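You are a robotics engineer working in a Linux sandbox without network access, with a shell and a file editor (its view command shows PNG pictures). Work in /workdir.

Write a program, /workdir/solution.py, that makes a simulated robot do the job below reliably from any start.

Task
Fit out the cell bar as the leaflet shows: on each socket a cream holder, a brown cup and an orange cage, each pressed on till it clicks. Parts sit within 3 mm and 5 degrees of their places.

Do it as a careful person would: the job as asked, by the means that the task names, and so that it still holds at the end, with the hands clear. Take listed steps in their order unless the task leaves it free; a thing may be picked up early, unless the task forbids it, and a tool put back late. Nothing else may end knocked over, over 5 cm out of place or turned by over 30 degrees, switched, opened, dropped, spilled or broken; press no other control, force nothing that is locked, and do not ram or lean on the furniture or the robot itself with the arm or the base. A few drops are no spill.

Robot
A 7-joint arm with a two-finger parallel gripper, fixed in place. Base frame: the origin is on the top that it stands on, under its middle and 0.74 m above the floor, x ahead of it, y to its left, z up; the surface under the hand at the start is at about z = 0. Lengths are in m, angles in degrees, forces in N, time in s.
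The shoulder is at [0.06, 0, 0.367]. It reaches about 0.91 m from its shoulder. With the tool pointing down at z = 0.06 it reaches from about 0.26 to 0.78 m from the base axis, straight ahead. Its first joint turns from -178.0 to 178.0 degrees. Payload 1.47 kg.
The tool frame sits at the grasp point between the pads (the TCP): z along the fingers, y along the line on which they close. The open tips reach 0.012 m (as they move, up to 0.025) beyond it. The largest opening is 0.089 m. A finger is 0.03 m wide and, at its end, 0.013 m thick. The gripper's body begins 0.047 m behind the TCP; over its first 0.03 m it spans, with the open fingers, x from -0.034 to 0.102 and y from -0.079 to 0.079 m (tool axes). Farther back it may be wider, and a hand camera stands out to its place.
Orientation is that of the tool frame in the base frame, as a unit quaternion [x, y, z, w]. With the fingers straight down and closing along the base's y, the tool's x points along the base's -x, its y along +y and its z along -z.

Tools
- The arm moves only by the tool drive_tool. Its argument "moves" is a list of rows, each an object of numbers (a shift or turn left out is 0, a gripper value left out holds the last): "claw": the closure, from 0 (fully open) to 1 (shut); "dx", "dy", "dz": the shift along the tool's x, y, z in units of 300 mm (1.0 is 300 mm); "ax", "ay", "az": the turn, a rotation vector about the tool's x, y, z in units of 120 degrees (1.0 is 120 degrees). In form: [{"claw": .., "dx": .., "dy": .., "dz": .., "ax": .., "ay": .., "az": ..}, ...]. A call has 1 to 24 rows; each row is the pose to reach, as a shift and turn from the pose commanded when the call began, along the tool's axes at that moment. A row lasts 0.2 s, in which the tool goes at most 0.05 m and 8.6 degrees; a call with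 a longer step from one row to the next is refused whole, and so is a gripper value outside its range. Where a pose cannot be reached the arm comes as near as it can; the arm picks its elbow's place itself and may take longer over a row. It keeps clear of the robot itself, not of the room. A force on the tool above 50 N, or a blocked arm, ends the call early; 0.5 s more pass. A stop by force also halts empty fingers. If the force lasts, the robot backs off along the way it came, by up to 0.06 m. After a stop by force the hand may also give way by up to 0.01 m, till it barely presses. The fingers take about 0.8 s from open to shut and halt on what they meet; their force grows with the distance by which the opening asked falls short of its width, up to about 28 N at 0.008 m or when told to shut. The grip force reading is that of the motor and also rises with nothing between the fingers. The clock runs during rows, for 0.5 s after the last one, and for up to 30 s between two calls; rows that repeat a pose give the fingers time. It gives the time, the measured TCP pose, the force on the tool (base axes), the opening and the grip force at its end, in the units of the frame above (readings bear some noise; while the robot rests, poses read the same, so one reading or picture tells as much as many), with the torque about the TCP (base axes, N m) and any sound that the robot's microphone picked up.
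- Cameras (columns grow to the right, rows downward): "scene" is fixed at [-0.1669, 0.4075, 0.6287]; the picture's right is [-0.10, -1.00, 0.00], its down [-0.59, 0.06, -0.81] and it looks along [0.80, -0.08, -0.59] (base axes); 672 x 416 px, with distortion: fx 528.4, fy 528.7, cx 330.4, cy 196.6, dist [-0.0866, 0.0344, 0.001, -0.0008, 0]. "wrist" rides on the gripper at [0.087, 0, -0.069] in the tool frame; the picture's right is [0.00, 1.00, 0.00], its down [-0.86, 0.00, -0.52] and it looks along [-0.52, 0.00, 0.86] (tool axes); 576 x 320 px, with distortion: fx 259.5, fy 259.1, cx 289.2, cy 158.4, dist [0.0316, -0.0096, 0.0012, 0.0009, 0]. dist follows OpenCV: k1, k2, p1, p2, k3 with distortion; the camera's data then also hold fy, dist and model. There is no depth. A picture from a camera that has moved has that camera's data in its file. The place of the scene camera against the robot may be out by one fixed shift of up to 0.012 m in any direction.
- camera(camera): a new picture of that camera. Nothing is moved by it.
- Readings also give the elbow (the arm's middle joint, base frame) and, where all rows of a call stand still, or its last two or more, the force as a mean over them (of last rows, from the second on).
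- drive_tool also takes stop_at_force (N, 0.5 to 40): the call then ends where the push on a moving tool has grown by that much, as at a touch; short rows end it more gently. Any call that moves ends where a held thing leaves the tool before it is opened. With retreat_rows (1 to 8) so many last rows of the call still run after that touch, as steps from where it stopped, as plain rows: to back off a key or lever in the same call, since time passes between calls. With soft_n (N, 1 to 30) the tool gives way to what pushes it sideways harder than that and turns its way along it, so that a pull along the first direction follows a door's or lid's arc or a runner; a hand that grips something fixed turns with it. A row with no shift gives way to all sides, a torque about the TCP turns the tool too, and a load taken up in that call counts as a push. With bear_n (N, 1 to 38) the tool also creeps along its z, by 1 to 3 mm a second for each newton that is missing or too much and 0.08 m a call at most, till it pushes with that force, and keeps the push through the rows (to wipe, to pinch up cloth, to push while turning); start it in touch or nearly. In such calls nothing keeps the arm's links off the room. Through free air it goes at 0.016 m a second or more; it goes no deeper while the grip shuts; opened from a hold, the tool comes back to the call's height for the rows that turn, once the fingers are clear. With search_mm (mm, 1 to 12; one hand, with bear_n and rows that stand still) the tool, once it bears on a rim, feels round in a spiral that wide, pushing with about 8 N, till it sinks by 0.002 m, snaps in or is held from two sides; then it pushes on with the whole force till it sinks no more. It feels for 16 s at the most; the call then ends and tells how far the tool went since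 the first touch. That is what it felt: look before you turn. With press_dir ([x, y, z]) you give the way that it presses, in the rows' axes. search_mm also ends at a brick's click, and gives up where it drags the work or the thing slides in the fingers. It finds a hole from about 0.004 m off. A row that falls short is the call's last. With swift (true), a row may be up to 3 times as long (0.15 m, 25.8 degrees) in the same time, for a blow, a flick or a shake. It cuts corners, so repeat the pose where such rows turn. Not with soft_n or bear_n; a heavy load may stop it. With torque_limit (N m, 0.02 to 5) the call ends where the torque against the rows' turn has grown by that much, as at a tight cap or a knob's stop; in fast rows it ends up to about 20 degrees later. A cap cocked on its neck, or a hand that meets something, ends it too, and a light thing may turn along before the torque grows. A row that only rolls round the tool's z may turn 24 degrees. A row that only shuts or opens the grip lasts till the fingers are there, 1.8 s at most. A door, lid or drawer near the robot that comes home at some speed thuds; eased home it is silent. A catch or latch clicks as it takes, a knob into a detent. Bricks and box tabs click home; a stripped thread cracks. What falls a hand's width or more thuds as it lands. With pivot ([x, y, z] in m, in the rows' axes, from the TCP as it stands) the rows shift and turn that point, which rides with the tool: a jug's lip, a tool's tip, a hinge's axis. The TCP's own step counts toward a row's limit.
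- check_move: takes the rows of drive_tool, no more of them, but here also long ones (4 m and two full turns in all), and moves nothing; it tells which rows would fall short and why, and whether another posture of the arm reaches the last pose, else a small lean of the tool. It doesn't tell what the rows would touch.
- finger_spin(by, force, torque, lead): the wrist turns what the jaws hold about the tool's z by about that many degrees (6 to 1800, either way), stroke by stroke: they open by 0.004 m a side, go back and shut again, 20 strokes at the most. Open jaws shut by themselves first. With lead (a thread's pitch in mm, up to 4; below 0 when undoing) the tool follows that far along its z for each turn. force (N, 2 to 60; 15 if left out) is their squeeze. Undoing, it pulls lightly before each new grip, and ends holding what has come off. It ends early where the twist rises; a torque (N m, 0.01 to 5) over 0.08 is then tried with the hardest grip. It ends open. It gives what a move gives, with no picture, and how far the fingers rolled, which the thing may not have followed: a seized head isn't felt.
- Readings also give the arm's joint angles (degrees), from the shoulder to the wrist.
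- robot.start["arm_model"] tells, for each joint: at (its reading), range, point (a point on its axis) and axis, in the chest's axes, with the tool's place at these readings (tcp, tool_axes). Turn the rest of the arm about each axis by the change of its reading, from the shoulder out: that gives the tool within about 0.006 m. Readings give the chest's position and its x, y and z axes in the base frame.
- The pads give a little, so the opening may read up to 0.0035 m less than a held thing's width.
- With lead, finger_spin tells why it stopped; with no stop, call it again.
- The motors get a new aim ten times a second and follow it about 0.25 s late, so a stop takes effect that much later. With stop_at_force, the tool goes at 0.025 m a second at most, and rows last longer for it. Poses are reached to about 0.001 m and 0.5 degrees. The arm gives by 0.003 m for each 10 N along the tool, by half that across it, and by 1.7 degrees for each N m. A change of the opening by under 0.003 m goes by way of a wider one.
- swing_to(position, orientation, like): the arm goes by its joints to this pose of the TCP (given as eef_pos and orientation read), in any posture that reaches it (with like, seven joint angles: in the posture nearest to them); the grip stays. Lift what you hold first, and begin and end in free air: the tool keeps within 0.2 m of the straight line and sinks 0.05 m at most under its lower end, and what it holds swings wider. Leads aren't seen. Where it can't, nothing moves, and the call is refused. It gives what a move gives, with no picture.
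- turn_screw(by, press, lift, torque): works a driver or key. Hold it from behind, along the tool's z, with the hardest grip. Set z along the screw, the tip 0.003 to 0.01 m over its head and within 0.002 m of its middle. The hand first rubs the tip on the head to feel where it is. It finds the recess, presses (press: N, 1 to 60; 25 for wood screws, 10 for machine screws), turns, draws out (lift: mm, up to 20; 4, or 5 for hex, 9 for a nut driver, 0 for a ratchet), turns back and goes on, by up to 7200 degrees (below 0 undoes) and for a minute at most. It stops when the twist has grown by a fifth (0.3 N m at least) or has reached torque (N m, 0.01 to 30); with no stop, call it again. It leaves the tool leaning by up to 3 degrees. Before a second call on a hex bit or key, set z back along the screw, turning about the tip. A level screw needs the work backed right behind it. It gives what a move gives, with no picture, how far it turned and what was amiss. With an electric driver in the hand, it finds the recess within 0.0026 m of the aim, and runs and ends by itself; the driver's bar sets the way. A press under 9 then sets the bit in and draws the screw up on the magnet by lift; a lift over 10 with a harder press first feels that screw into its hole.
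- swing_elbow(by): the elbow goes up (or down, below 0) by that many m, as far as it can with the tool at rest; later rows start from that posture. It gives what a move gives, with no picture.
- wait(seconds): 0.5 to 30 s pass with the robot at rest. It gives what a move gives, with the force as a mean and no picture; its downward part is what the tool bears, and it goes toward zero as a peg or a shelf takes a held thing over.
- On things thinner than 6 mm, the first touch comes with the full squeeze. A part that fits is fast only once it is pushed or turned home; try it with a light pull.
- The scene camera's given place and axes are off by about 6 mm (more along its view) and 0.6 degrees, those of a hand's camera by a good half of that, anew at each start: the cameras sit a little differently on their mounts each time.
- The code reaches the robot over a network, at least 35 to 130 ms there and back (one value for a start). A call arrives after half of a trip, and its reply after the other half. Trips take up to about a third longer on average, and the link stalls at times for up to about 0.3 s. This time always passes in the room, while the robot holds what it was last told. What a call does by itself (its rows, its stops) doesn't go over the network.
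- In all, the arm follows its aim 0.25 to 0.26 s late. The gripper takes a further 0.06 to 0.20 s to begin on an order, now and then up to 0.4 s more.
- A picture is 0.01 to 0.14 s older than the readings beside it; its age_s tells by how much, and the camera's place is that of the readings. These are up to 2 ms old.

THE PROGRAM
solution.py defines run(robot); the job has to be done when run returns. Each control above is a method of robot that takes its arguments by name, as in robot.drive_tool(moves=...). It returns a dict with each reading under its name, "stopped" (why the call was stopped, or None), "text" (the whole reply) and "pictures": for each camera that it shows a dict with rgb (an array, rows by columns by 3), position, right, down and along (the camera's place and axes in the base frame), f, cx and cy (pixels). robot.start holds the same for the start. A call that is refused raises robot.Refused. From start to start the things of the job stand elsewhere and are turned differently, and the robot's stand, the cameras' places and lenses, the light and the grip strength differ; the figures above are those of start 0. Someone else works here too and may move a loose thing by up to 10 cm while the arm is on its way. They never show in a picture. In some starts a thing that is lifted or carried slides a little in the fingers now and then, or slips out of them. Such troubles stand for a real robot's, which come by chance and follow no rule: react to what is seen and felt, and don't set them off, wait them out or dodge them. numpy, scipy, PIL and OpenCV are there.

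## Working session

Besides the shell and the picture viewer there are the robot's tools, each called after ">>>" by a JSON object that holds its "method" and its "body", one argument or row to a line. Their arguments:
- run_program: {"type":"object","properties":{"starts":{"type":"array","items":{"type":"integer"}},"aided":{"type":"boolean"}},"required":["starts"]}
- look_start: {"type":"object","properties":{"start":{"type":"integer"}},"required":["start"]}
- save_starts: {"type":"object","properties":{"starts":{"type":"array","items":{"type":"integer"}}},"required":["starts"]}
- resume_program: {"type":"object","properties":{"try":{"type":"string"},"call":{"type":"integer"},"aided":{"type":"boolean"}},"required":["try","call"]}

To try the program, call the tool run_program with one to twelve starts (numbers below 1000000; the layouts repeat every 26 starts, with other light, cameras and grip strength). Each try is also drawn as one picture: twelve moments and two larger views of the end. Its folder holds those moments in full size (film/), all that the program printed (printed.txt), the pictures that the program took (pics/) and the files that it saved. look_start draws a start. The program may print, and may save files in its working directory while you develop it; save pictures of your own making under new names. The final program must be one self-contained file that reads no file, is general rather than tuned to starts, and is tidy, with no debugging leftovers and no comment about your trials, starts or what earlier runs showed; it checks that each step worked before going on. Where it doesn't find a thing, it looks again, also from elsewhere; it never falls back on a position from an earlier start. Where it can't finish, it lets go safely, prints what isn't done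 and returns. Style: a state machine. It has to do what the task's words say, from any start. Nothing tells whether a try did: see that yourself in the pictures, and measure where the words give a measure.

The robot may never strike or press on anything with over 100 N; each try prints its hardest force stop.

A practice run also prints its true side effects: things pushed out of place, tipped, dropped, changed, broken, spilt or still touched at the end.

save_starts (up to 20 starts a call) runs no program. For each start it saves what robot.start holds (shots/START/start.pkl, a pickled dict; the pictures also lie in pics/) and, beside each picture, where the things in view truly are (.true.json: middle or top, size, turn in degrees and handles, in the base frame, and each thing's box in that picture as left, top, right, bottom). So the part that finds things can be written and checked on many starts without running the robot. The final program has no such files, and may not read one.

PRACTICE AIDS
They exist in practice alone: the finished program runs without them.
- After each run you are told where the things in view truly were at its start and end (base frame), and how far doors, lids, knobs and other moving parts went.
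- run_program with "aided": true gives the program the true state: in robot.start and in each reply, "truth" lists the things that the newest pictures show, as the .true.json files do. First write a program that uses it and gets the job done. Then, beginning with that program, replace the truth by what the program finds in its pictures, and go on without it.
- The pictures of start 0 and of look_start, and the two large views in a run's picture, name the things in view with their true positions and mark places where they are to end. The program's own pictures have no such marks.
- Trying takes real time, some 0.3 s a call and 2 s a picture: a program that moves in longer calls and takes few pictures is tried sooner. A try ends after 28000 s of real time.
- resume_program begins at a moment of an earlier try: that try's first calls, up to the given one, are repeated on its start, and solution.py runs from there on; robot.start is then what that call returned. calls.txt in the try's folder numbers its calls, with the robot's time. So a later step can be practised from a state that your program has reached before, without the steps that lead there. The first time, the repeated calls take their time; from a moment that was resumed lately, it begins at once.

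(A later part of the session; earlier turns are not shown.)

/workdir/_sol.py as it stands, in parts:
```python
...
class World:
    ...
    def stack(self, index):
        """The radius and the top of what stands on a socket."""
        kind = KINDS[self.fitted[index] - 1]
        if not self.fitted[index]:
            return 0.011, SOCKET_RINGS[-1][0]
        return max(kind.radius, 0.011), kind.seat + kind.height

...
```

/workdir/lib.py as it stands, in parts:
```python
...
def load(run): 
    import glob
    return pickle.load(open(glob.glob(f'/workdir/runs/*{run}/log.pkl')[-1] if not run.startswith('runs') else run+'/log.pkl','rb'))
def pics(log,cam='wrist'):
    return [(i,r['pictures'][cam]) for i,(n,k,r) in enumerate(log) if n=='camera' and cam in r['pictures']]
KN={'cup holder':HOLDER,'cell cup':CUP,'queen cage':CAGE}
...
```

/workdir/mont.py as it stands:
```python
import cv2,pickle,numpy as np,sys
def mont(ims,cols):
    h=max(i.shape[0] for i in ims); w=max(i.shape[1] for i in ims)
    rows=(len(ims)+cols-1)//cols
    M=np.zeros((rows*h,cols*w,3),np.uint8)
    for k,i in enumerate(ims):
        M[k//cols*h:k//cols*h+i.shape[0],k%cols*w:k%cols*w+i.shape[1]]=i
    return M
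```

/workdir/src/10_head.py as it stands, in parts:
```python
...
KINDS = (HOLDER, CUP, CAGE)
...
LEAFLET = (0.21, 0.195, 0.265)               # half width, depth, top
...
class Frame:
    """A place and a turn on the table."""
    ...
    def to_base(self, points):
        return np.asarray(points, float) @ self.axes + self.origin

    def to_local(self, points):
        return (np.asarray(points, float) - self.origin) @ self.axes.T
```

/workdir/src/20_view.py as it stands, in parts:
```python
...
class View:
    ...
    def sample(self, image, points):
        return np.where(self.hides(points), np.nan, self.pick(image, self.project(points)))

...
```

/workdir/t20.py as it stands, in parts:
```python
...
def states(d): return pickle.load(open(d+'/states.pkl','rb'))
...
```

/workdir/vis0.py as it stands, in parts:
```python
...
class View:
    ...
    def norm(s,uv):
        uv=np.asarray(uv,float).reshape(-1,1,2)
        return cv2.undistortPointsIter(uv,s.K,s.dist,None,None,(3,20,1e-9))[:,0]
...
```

>>> {"method": "run_program", "body": {
  "starts": [98,99,100,101,102,103,104,105,106,107,108,109],
  "aided": true
}}

```text
start 98: the program ran to its end; ended at 614 s after 337 calls; force stops 0; side effects: none; picture: runs/042_start98/film.png
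truly, at the start (base frame, m): cup holder middle [0.265, 0.067, 0.008], turned 117.0 degrees; cell cup middle [0.497, 0.074, 0.008], turned 23.0 degrees; queen cage middle [0.638, -0.071, 0.034], turned -5.0 degrees; cup holder middle [0.506, -0.109, 0.008], turned -171.0 degrees; cell cup middle [0.484, 0.041, 0.008], turned 9.0 degrees; queen cage middle [0.633, -0.123, 0.034], turned -28.0 degrees; cup holder middle [0.294, 0.124, 0.008], turned 117.0 degrees; cell cup middle [0.458, -0.101, 0.008], turned 155.0 degrees; queen cage middle [0.406, 0.076, 0.034], turned -129.0 degrees; cup holder middle [0.533, 0.05, 0.008], turned -33.0 degrees; cell cup middle [0.36, 0.135, 0.008], turned 167.0 degrees; queen cage middle [0.411, -0.123, 0.034], turned 63.0 degrees; cup holder middle [0.308, 0.04, 0.008], turned -127.0 degrees; cell cup middle [0.306, -0.194, 0.008], turned 13.0 degrees; queen cage middle [0.35, -0.137, 0.034], turned -137.0 degrees
truly, at the end (base frame, m): queen cage middle [0.39, -0.025, 0.065], turned -25.0 degrees; queen cage middle [0.54, -0.025, 0.065], turned -136.0 degrees; queen cage middle [0.49, -0.025, 0.065], turned -158.0 degrees; queen cage middle [0.44, -0.025, 0.065], turned 73.0 degrees; queen cage middle [0.34, -0.025, 0.065], turned -117.0 degrees; cell bar leaflet middle [0.405, -0.363, 0.133], turned 168.0 degrees
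CARRY: the cage has slipped: the fingers are 0.1 mm apart
All five holders, cups and cages are on.
real 843 s cpu 49 s

start 99: the program ran to its end; ended at 614 s after 360 calls; force stops 0; side effects: cell cage2 on the floor; picture: runs/042_start99/film.png
truly, at the start (base frame, m): cup holder middle [0.764, 0.27, 0.008], turned -140.0 degrees; cell cup middle [0.801, 0.37, 0.008], turned 21.0 degrees; queen cage middle [0.277, 0.157, 0.034], turned -43.0 degrees; cup holder middle [0.248, 0.346, 0.008], turned 43.0 degrees; cell cup middle [0.356, 0.36, 0.008], turned 116.0 degrees; queen cage middle [0.657, 0.127, 0.034], turned 19.0 degrees; cup holder middle [0.608, 0.407, 0.008], turned 74.0 degrees; cell cup middle [0.44, 0.423, 0.008], turned -64.0 degrees; queen cage middle [0.549, 0.409, 0.034], turned 13.0 degrees; cup holder middle [0.331, 0.183, 0.008], turned -94.0 degrees; cell cup middle [0.288, 0.363, 0.008], turned 128.0 degrees; queen cage middle [0.467, 0.218, 0.034], turned -148.0 degrees; cup holder middle [0.46, 0.366, 0.008], turned -44.0 degrees; cell cup middle [0.389, 0.385, 0.008], turned -88.0 degrees; queen cage middle [0.491, 0.138, 0.034], turned 155.0 degrees; cell bar leaflet middle [0.545, -0.04, 0.133], turned 175.0 degrees
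truly, at the end (base frame, m): cup holder middle [0.59, 0.275, 0.044], turned -130.0 degrees; cell cup middle [0.59, 0.275, 0.054], turned -69.0 degrees; queen cage middle [0.54, 0.275, 0.065], turned 6.0 degrees; cup holder middle [0.39, 0.275, 0.044], turned 54.0 degrees; cell cup middle [0.39, 0.275, 0.054], turned -74.0 degrees; queen cage middle [0.39, 0.275, 0.065], turned 14.0 degrees; cup holder middle [0.54, 0.275, 0.044], turned -94.0 degrees; queen cage middle [0.44, 0.275, 0.065], turned -76.0 degrees; queen cage middle [0.49, 0.275, 0.065], turned 174.0 degrees; cell bar leaflet middle [0.545, -0.04, 0.133], turned 175.0 degrees
CARRY: a swing was stopped: the held thing left the tool; the commanded pose is now the measured one
SEARCH: a swing was stopped: the arm was blocked (hand on something outside); the commanded pose is now the measured one
Not done: cage 5
real 806 s cpu 57 s

start 100: the program ran to its end; ended at 507 s after 280 calls; force stops 0; side effects: none; picture: runs/042_start100/film.png
truly, at the start (base frame, m): cup holder middle [0.604, 0.036, 0.008], turned -18.0 degrees; cell cup middle [0.651, 0.052, 0.008], turned -2.0 degrees; queen cage middle [0.387, -0.172, 0.034], turned -154.0 degrees; cup holder middle [0.528, -0.17, 0.008], turned 31.0 degrees; cell cup middle [0.553, -0.257, 0.008], turned 99.0 degrees; queen cage middle [0.37, 0.049, 0.034], turned 75.0 degrees; cup holder middle [0.677, -0.119, 0.008], turned -39.0 degrees; cell cup middle [0.326, -0.001, 0.008], turned -162.0 degrees; queen cage middle [0.434, 0.012, 0.034], turned 61.0 degrees; cup holder middle [0.251, -0.169, 0.008], turned -123.0 degrees; cell cup middle [0.676, -0.021, 0.008], turned -172.0 degrees; queen cage middle [0.535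, 0.005, 0.034], turned 157.0 degrees; cup holder middle [0.52, 0.06, 0.008], turned -175.0 degrees; cell cup middle [0.445, 0.053, 0.008], turned -63.0 degrees; queen cage middle [0.449, -0.196, 0.034], turned -167.0 degrees; cell bar leaflet middle [0.516, -0.413, 0.133], turned -177.0 degrees
truly, at the end (base frame, m): queen cage middle [0.49, -0.075, 0.065], turned -145.0 degrees; queen cage middle [0.44, -0.075, 0.065], turned 55.0 degrees; queen cage middle [0.54, -0.075, 0.065], turned 41.0 degrees; queen cage middle [0.34, -0.075, 0.065], turned 136.0 degrees; queen cage middle [0.39, -0.075, 0.065], turned -167.0 degrees; cell bar leaflet middle [0.516, -0.413, 0.133], turned -177.0 degrees
TAKE: the fingers closed to 0.0 mm, but not on a loose cup
All five holders, cups and cages are on.
real 717 s cpu 45 s

start 101: the program ran to its end; ended at 478 s after 259 calls; force stops 0; side effects: none; picture: runs/042_start101/film.png
truly, at the start (base frame, m): cup holder middle [0.609, -0.066, 0.008], turned 20.0 degrees; cell cup middle [0.366, -0.04, 0.008], turned -81.0 degrees; queen cage middle [0.612, 0.136, 0.034], turned -110.0 degrees; cup holder middle [0.424, 0.12, 0.008], turned -56.0 degrees; cell cup middle [0.544, 0.158, 0.008], turned -174.0 degrees; queen cage middle [0.321, -0.029, 0.034], turned 92.0 degrees; cup holder middle [0.419, -0.062, 0.008], turned -95.0 degrees; cell cup middle [0.402, 0.172, 0.008], turned 173.0 degrees; queen cage middle [0.461, -0.143, 0.034], turned 115.0 degrees; cup holder middle [0.292, 0.101, 0.008], turned 63.0 degrees; cell cup middle [0.485, 0.134, 0.008], turned 133.0 degrees; queen cage middle [0.278, -0.135, 0.034], turned -39.0 degrees; cup holder middle [0.354, 0.148,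 0.008], turned -78.0 degrees; cell cup middle [0.325, -0.072, 0.008], turned -60.0 degrees; queen cage middle [0.393, -0.106, 0.034], turned -75.0 degrees
truly, at the end (base frame, m): queen cage middle [0.29, 0.025, 0.065], turned 111.0 degrees; queen cage middle [0.49, 0.025, 0.065], turned 132.0 degrees; queen cage middle [0.34, 0.025, 0.065], turned 125.0 degrees; queen cage middle [0.44, 0.025, 0.065], turned 2.0 degrees; queen cage middle [0.39, 0.025, 0.065], turned -55.0 degrees; cell bar leaflet middle [0.432, -0.317, 0.133], turned -171.0 degrees
All five holders, cups and cages are on.
real 687 s cpu 46 s

start 102: the program ran to its end; ended at 463 s after 250 calls; force stops 0; side effects: none; picture: runs/042_start102/film.png
truly, at the start (base frame, m): cup holder middle [0.42, -0.011, 0.008], turned 80.0 degrees; cell cup middle [0.495, -0.008, 0.008], turned -60.0 degrees; queen cage middle [0.6, 0.179, 0.034], turned 169.0 degrees; cup holder middle [0.287, 0.171, 0.008], turned 177.0 degrees; cell cup middle [0.453, 0.139, 0.008], turned 14.0 degrees; queen cage middle [0.305, -0.083, 0.034], turned -80.0 degrees; cup holder middle [0.43, 0.223, 0.008], turned -9.0 degrees; cell cup middle [0.436, -0.083, 0.008], turned -17.0 degrees; queen cage middle [0.326, 0.125, 0.034], turned 37.0 degrees; cup holder middle [0.344, -0.014, 0.008], turned -136.0 degrees; cell cup middle [0.408, 0.141, 0.008], turned 33.0 degrees; queen cage middle [0.199, 0.134, 0.034], turned 150.0 degrees; cup holder middle [0.485, 0.188, 0.008], turned 66.0 degrees; cell cup middle [0.202, -0.035, 0.008], turned 123.0 degrees; queen cage middle [0.333, 0.195, 0.034], turned -8.0 degrees; cell bar leaflet middle [0.446, -0.247, 0.133], turned 173.0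 degrees
truly, at the end (base frame, m): queen cage middle [0.34, 0.075, 0.065], turned 169.0 degrees; queen cage middle [0.49, 0.075, 0.065], turned -51.0 degrees; queen cage middle [0.39, 0.075, 0.065], turned 37.0 degrees; queen cage middle [0.54, 0.075, 0.065], turned 120.0 degrees; queen cage middle [0.44, 0.075, 0.065], turned -27.0 degrees; cell bar leaflet middle [0.446, -0.247, 0.133], turned 173.0 degrees
All five holders, cups and cages are on.
real 664 s cpu 43 s

start 103: the program ran to its end; ended at 483 s after 260 calls; force stops 0; side effects: none; picture: runs/042_start103/film.png
truly, at the start (base frame, m): cup holder middle [0.354, -0.028, 0.008], turned -6.0 degrees; cell cup middle [0.274, -0.106, 0.008], turned -10.0 degrees; queen cage middle [0.64, 0.077, 0.034], turned -172.0 degrees; cup holder middle [0.395, -0.126, 0.008], turned -64.0 degrees; cell cup middle [0.542, -0.114, 0.008], turned 177.0 degrees; queen cage middle [0.249, -0.147, 0.034], turned -81.0 degrees; cup holder middle [0.575, 0.161, 0.008], turned 151.0 degrees; cell cup middle [0.315, 0.208, 0.008], turned 94.0 degrees; queen cage middle [0.39, -0.076, 0.034], turned -83.0 degrees; cup holder middle [0.493, 0.129, 0.008], turned -173.0 degrees; cell cup middle [0.341, -0.1, 0.008], turned 90.0 degrees; queen cage middle [0.573, -0.058, 0.034], turned 63.0 degrees; cup holder middle [0.27, 0.157, 0.008], turned 42.0 degrees; cell cup middle [0.418, 0.159, 0.008], turned 39.0 degrees; queen cage middle [0.403, 0.114, 0.034], turned 140.0 degrees; cell bar leaflet middle [0.55, -0.288, 0.133], turned -170.0 degrees
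truly, at the end (base frame, m): queen cage middle [0.44, 0.025, 0.065], turned -171.0 degrees; queen cage middle [0.54, 0.025, 0.065], turned -42.0 degrees; queen cage middle [0.39, 0.025, 0.065], turned 26.0 degrees; queen cage middle [0.34, 0.025, 0.065], turned 74.0 degrees; queen cage middle [0.49, 0.025, 0.065], turned 121.0 degrees; cell bar leaflet middle [0.55, -0.288, 0.133], turned -170.0 degrees
All five holders, cups and cages are on.
real 664 s cpu 44 s

start 104: the program ran to its end; ended at 445 s after 253 calls; force stops 0; side effects: none; picture: runs/042_start104/film.png
truly, at the start (base frame, m): cup holder middle [0.545, 0.38, 0.008], turned -24.0 degrees; cell cup middle [0.585, 0.393, 0.008], turned 147.0 degrees; queen cage middle [0.468, 0.134, 0.034], turned 178.0 degrees; cup holder middle [0.549, 0.428, 0.008], turned -23.0 degrees; cell cup middle [0.586, 0.333, 0.008], turned -85.0 degrees; queen cage middle [0.639, 0.41, 0.034], turned 154.0 degrees; cup holder middle [0.708, 0.154, 0.008], turned 67.0 degrees; cell cup middle [0.37, 0.38, 0.008], turned -106.0 degrees; queen cage middle [0.709, 0.233, 0.034], turned -163.0 degrees; cup holder middle [0.412, 0.351, 0.008], turned 153.0 degrees; cell cup middle [0.337, 0.17, 0.008], turned 132.0 degrees; queen cage middle [0.402, 0.225, 0.034], turned -94.0 degrees; cup holder middle [0.31, 0.398, 0.008], turned -125.0 degrees; cell cup middle [0.468, 0.358, 0.008], turned 25.0 degrees; queen cage middle [0.38, 0.141, 0.034], turned -126.0 degrees
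truly, at the end (base frame, m): queen cage middle [0.49, 0.275, 0.065], turned -163.0 degrees; queen cage middle [0.59, 0.275, 0.065], turned 154.0 degrees; queen cage middle [0.44, 0.275, 0.065], turned -124.0 degrees; queen cage middle [0.39, 0.275, 0.065], turned -84.0 degrees; queen cage middle [0.54, 0.275, 0.065], turned -116.0 degrees; cell bar leaflet middle [0.573, -0.059, 0.133], turned -172.0 degrees
All five holders, cups and cages are on.
real 649 s cpu 41 s

start 105: the program ran to its end; ended at 534 s after 306 calls; force stops 0; side effects: none; picture: runs/042_start105/film.png
truly, at the start (base frame, m): cup holder middle [0.727, 0.408, 0.008], turned -29.0 degrees; cell cup middle [0.504, 0.346, 0.008], turned -90.0 degrees; queen cage middle [0.575, 0.421, 0.034], turned -47.0 degrees; cup holder middle [0.712, 0.223, 0.008], turned -45.0 degrees; cell cup middle [0.694, 0.358, 0.008], turned -71.0 degrees; queen cage middle [0.477, 0.176, 0.034], turned -67.0 degrees; cup holder middle [0.536, 0.195, 0.008], turned 75.0 degrees; cell cup middle [0.552, 0.363, 0.008], turned 153.0 degrees; queen cage middle [0.776, 0.253, 0.034], turned 101.0 degrees; cup holder middle [0.625, 0.203, 0.008], turned -37.0 degrees; cell cup middle [0.514, 0.379, 0.008], turned 39.0 degrees; queen cage middle [0.347, 0.165, 0.034], turned 172.0 degrees; cup holder middle [0.31, 0.397, 0.008], turned -84.0 degrees; cell cup middle [0.418, 0.39, 0.008], turned 80.0 degrees; queen cage middle [0.358, 0.409, 0.034], turned -47.0 degrees; cell bar leaflet middle [0.401, -0.031, 0.133], turned -166.0 degrees
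truly, at the end (base frame, m): queen cage middle [0.49, 0.275, 0.065], turned -47.0 degrees; queen cage middle [0.54, 0.275, 0.065], turned -56.0 degrees; queen cage middle [0.59, 0.275, 0.065], turned 111.0 degrees; queen cage middle [0.44, 0.275, 0.065], turned -173.0 degrees; queen cage middle [0.39, 0.275, 0.065], turned -57.0 degrees; cell bar leaflet middle [0.401, -0.031, 0.133], turned -166.0 degrees
TAKE: the fingers closed to 0.0 mm, but not on a loose cup
TAKE: the way up was stopped: stopped in row 7: the held thing left the tool; the commanded pose is now the measured one
All five holders, cups and cages are on.
real 736 s cpu 51 s

start 106: the program ran to its end; ended at 541 s after 278 calls; force stops 0; side effects: none; picture: runs/042_start106/film.png
truly, at the start (base frame, m): cup holder middle [0.4, -0.165, 0.008], turned 106.0 degrees; cell cup middle [0.542, -0.171, 0.008], turned 106.0 degrees; queen cage middle [0.566, 0.072, 0.034], turned 57.0 degrees; cup holder middle [0.544, -0.11, 0.008], turned -92.0 degrees; cell cup middle [0.461, 0.072, 0.008], turned 21.0 degrees; queen cage middle [0.383, -0.078, 0.034], turned 127.0 degrees; cup holder middle [0.274, 0.097, 0.008], turned 162.0 degrees; cell cup middle [0.27, 0.049, 0.008], turned 110.0 degrees; queen cage middle [0.458, -0.168, 0.034], turned 171.0 degrees; cup holder middle [0.352, -0.166, 0.008], turned -96.0 degrees; cell cup middle [0.322, -0.091, 0.008], turned -133.0 degrees; queen cage middle [0.388, 0.068, 0.034], turned 132.0 degrees; cup holder middle [0.332, 0.102, 0.008], turned 99.0 degrees; cell cup middle [0.193, 0.11, 0.008], turned -166.0 degrees; queen cage middle [0.29, -0.188, 0.034], turned 171.0 degrees
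truly, at the end (base frame, m): queen cage middle [0.24, -0.025, 0.065], turned -24.0 degrees; queen cage middle [0.44, -0.025, 0.065], turned 76.0 degrees; queen cage middle [0.39, -0.025, 0.065], turned -120.0 degrees; queen cage middle [0.29, -0.025, 0.065], turned 113.0 degrees; queen cage middle [0.34, -0.025, 0.065], turned -160.0 degrees; cell bar leaflet middle [0.411, -0.333, 0.133], turned -180.0 degrees
TAKE: the fingers closed to 0.0 mm, but not on a loose holder
All five holders, cups and cages are on.
real 752 s cpu 59 s

start 107: the program ran to its end; ended at 535 s after 289 calls; force stops 0; side effects: none; picture: runs/042_start107/film.png
truly, at the start (base frame, m): cup holder middle [0.38, -0.66, 0.008], turned -177.0 degrees; cell cup middle [0.135, -0.462, 0.008], turned -3.0 degrees; queen cage middle [0.097, -0.665, 0.034], turned -62.0 degrees; cup holder middle [0.335, -0.625, 0.008], turned -132.0 degrees; cell cup middle [0.239, -0.186, 0.008], turned -106.0 degrees; queen cage middle [0.317, -0.359, 0.034], turned 66.0 degrees; cup holder middle [0.347, -0.539, 0.008], turned -141.0 degrees; cell cup middle [0.263, -0.711, 0.008], turned 151.0 degrees; queen cage middle [0.201, -0.211, 0.034], turned -93.0 degrees; cup holder middle [0.36, -0.49, 0.008], turned -154.0 degrees; cell cup middle [0.098, -0.489, 0.008], turned -171.0 degrees; queen cage middle [0.071, -0.403, 0.034], turned 80.0 degrees; cup holder middle [0.095, -0.194, 0.008], turned 89.0 degrees; cell cup middle [0.31, -0.434, 0.008], turned -139.0 degrees; queen cage middle [0.389, -0.348, 0.034], turned -32.0 degrees
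truly, at the end (base frame, m): queen cage middle [0.225, -0.44, 0.065], turned -33.0 degrees; queen cage middle [0.225, -0.39, 0.065], turned 95.0 degrees; queen cage middle [0.225, -0.54, 0.065], turned -113.0 degrees; queen cage middle [0.225, -0.49, 0.065], turned 101.0 degrees; queen cage middle [0.225, -0.34, 0.065], turned -52.0 degrees; cell bar leaflet middle [-0.103, -0.406, 0.133], turned 89.0 degrees
TAKE: the fingers closed to 0.0 mm, but not on a loose holder
All five holders, cups and cages are on.
real 744 s cpu 50 s

start 108: the program ran to its end; ended at 460 s after 254 calls; force stops 0; side effects: none; picture: runs/042_start108/film.png
truly, at the start (base frame, m): cup holder middle [0.734, 0.254, 0.008], turned 170.0 degrees; cell cup middle [0.681, 0.326, 0.008], turned 153.0 degrees; queen cage middle [0.649, 0.369, 0.034], turned -97.0 degrees; cup holder middle [0.323, 0.211, 0.008], turned 130.0 degrees; cell cup middle [0.578, 0.113, 0.008], turned -76.0 degrees; queen cage middle [0.249, 0.183, 0.034], turned 63.0 degrees; cup holder middle [0.66, 0.162, 0.008], turned 159.0 degrees; cell cup middle [0.603, 0.349, 0.008], turned 171.0 degrees; queen cage middle [0.43, 0.186, 0.034], turned -122.0 degrees; cup holder middle [0.428, 0.36, 0.008], turned -105.0 degrees; cell cup middle [0.446, 0.109, 0.008], turned 80.0 degrees; queen cage middle [0.518, 0.19, 0.034], turned 94.0 degrees; cup holder middle [0.319, 0.365, 0.008], turned 5.0 degrees; cell cup middle [0.474, 0.204, 0.008], turned 75.0 degrees; queen cage middle [0.566, 0.182, 0.034], turned 162.0 degrees
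truly, at the end (base frame, m): queen cage middle [0.39, 0.275, 0.065], turned -87.0 degrees; queen cage middle [0.59, 0.275, 0.065], turned 52.0 degrees; queen cage middle [0.44, 0.275, 0.065], turned -102.0 degrees; queen cage middle [0.49, 0.275, 0.065], turned 104.0 degrees; queen cage middle [0.54, 0.275, 0.065], turned 172.0 degrees; cell bar leaflet middle [0.552, -0.064, 0.133], turned -171.0 degrees
All five holders, cups and cages are on.
real 676 s cpu 42 s

start 109: the program ran to its end; ended at 486 s after 256 calls; force stops 0; side effects: none; picture: runs/042_start109/film.png
truly, at the start (base frame, m): cup holder middle [0.253, 0.145, 0.008], turned 28.0 degrees; cell cup middle [0.566, 0.137, 0.008], turned 17.0 degrees; queen cage middle [0.167, -0.045, 0.034], turned 30.0 degrees; cup holder middle [0.447, -0.06, 0.008], turned -159.0 degrees; cell cup middle [0.527, 0.199, 0.008], turned -176.0 degrees; queen cage middle [0.374, 0.001, 0.034], turned 87.0 degrees; cup holder middle [0.441, 0.157, 0.008], turned -178.0 degrees; cell cup middle [0.617, -0.003, 0.008], turned 119.0 degrees; queen cage middle [0.307, -0.026, 0.034], turned -47.0 degrees; cup holder middle [0.48, -0.002, 0.008], turned -146.0 degrees; cell cup middle [0.551, 0.003, 0.008], turned 103.0 degrees; queen cage middle [0.174, 0.016, 0.034], turned 78.0 degrees; cup holder middle [0.449, 0.208, 0.008], turned 68.0 degrees; cell cup middle [0.38, 0.142, 0.008], turned -152.0 degrees; queen cage middle [0.307, 0.143, 0.034], turned -80.0 degrees; cell bar leaflet middle [0.392, -0.248, 0.133], turned 170.0 degrees
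truly, at the end (base frame, m): queen cage middle [0.49, 0.075, 0.065], turned 40.0 degrees; queen cage middle [0.29, 0.075, 0.065], turned 116.0 degrees; queen cage middle [0.39, 0.075, 0.065], turned -26.0 degrees; queen cage middle [0.44, 0.075, 0.065], turned 88.0 degrees; queen cage middle [0.34, 0.075, 0.065], turned -89.0 degrees; cell bar leaflet middle [0.392, -0.248, 0.133], turned 170.0 degrees
All five holders, cups and cages are on.
real 694 s cpu 52 s
```

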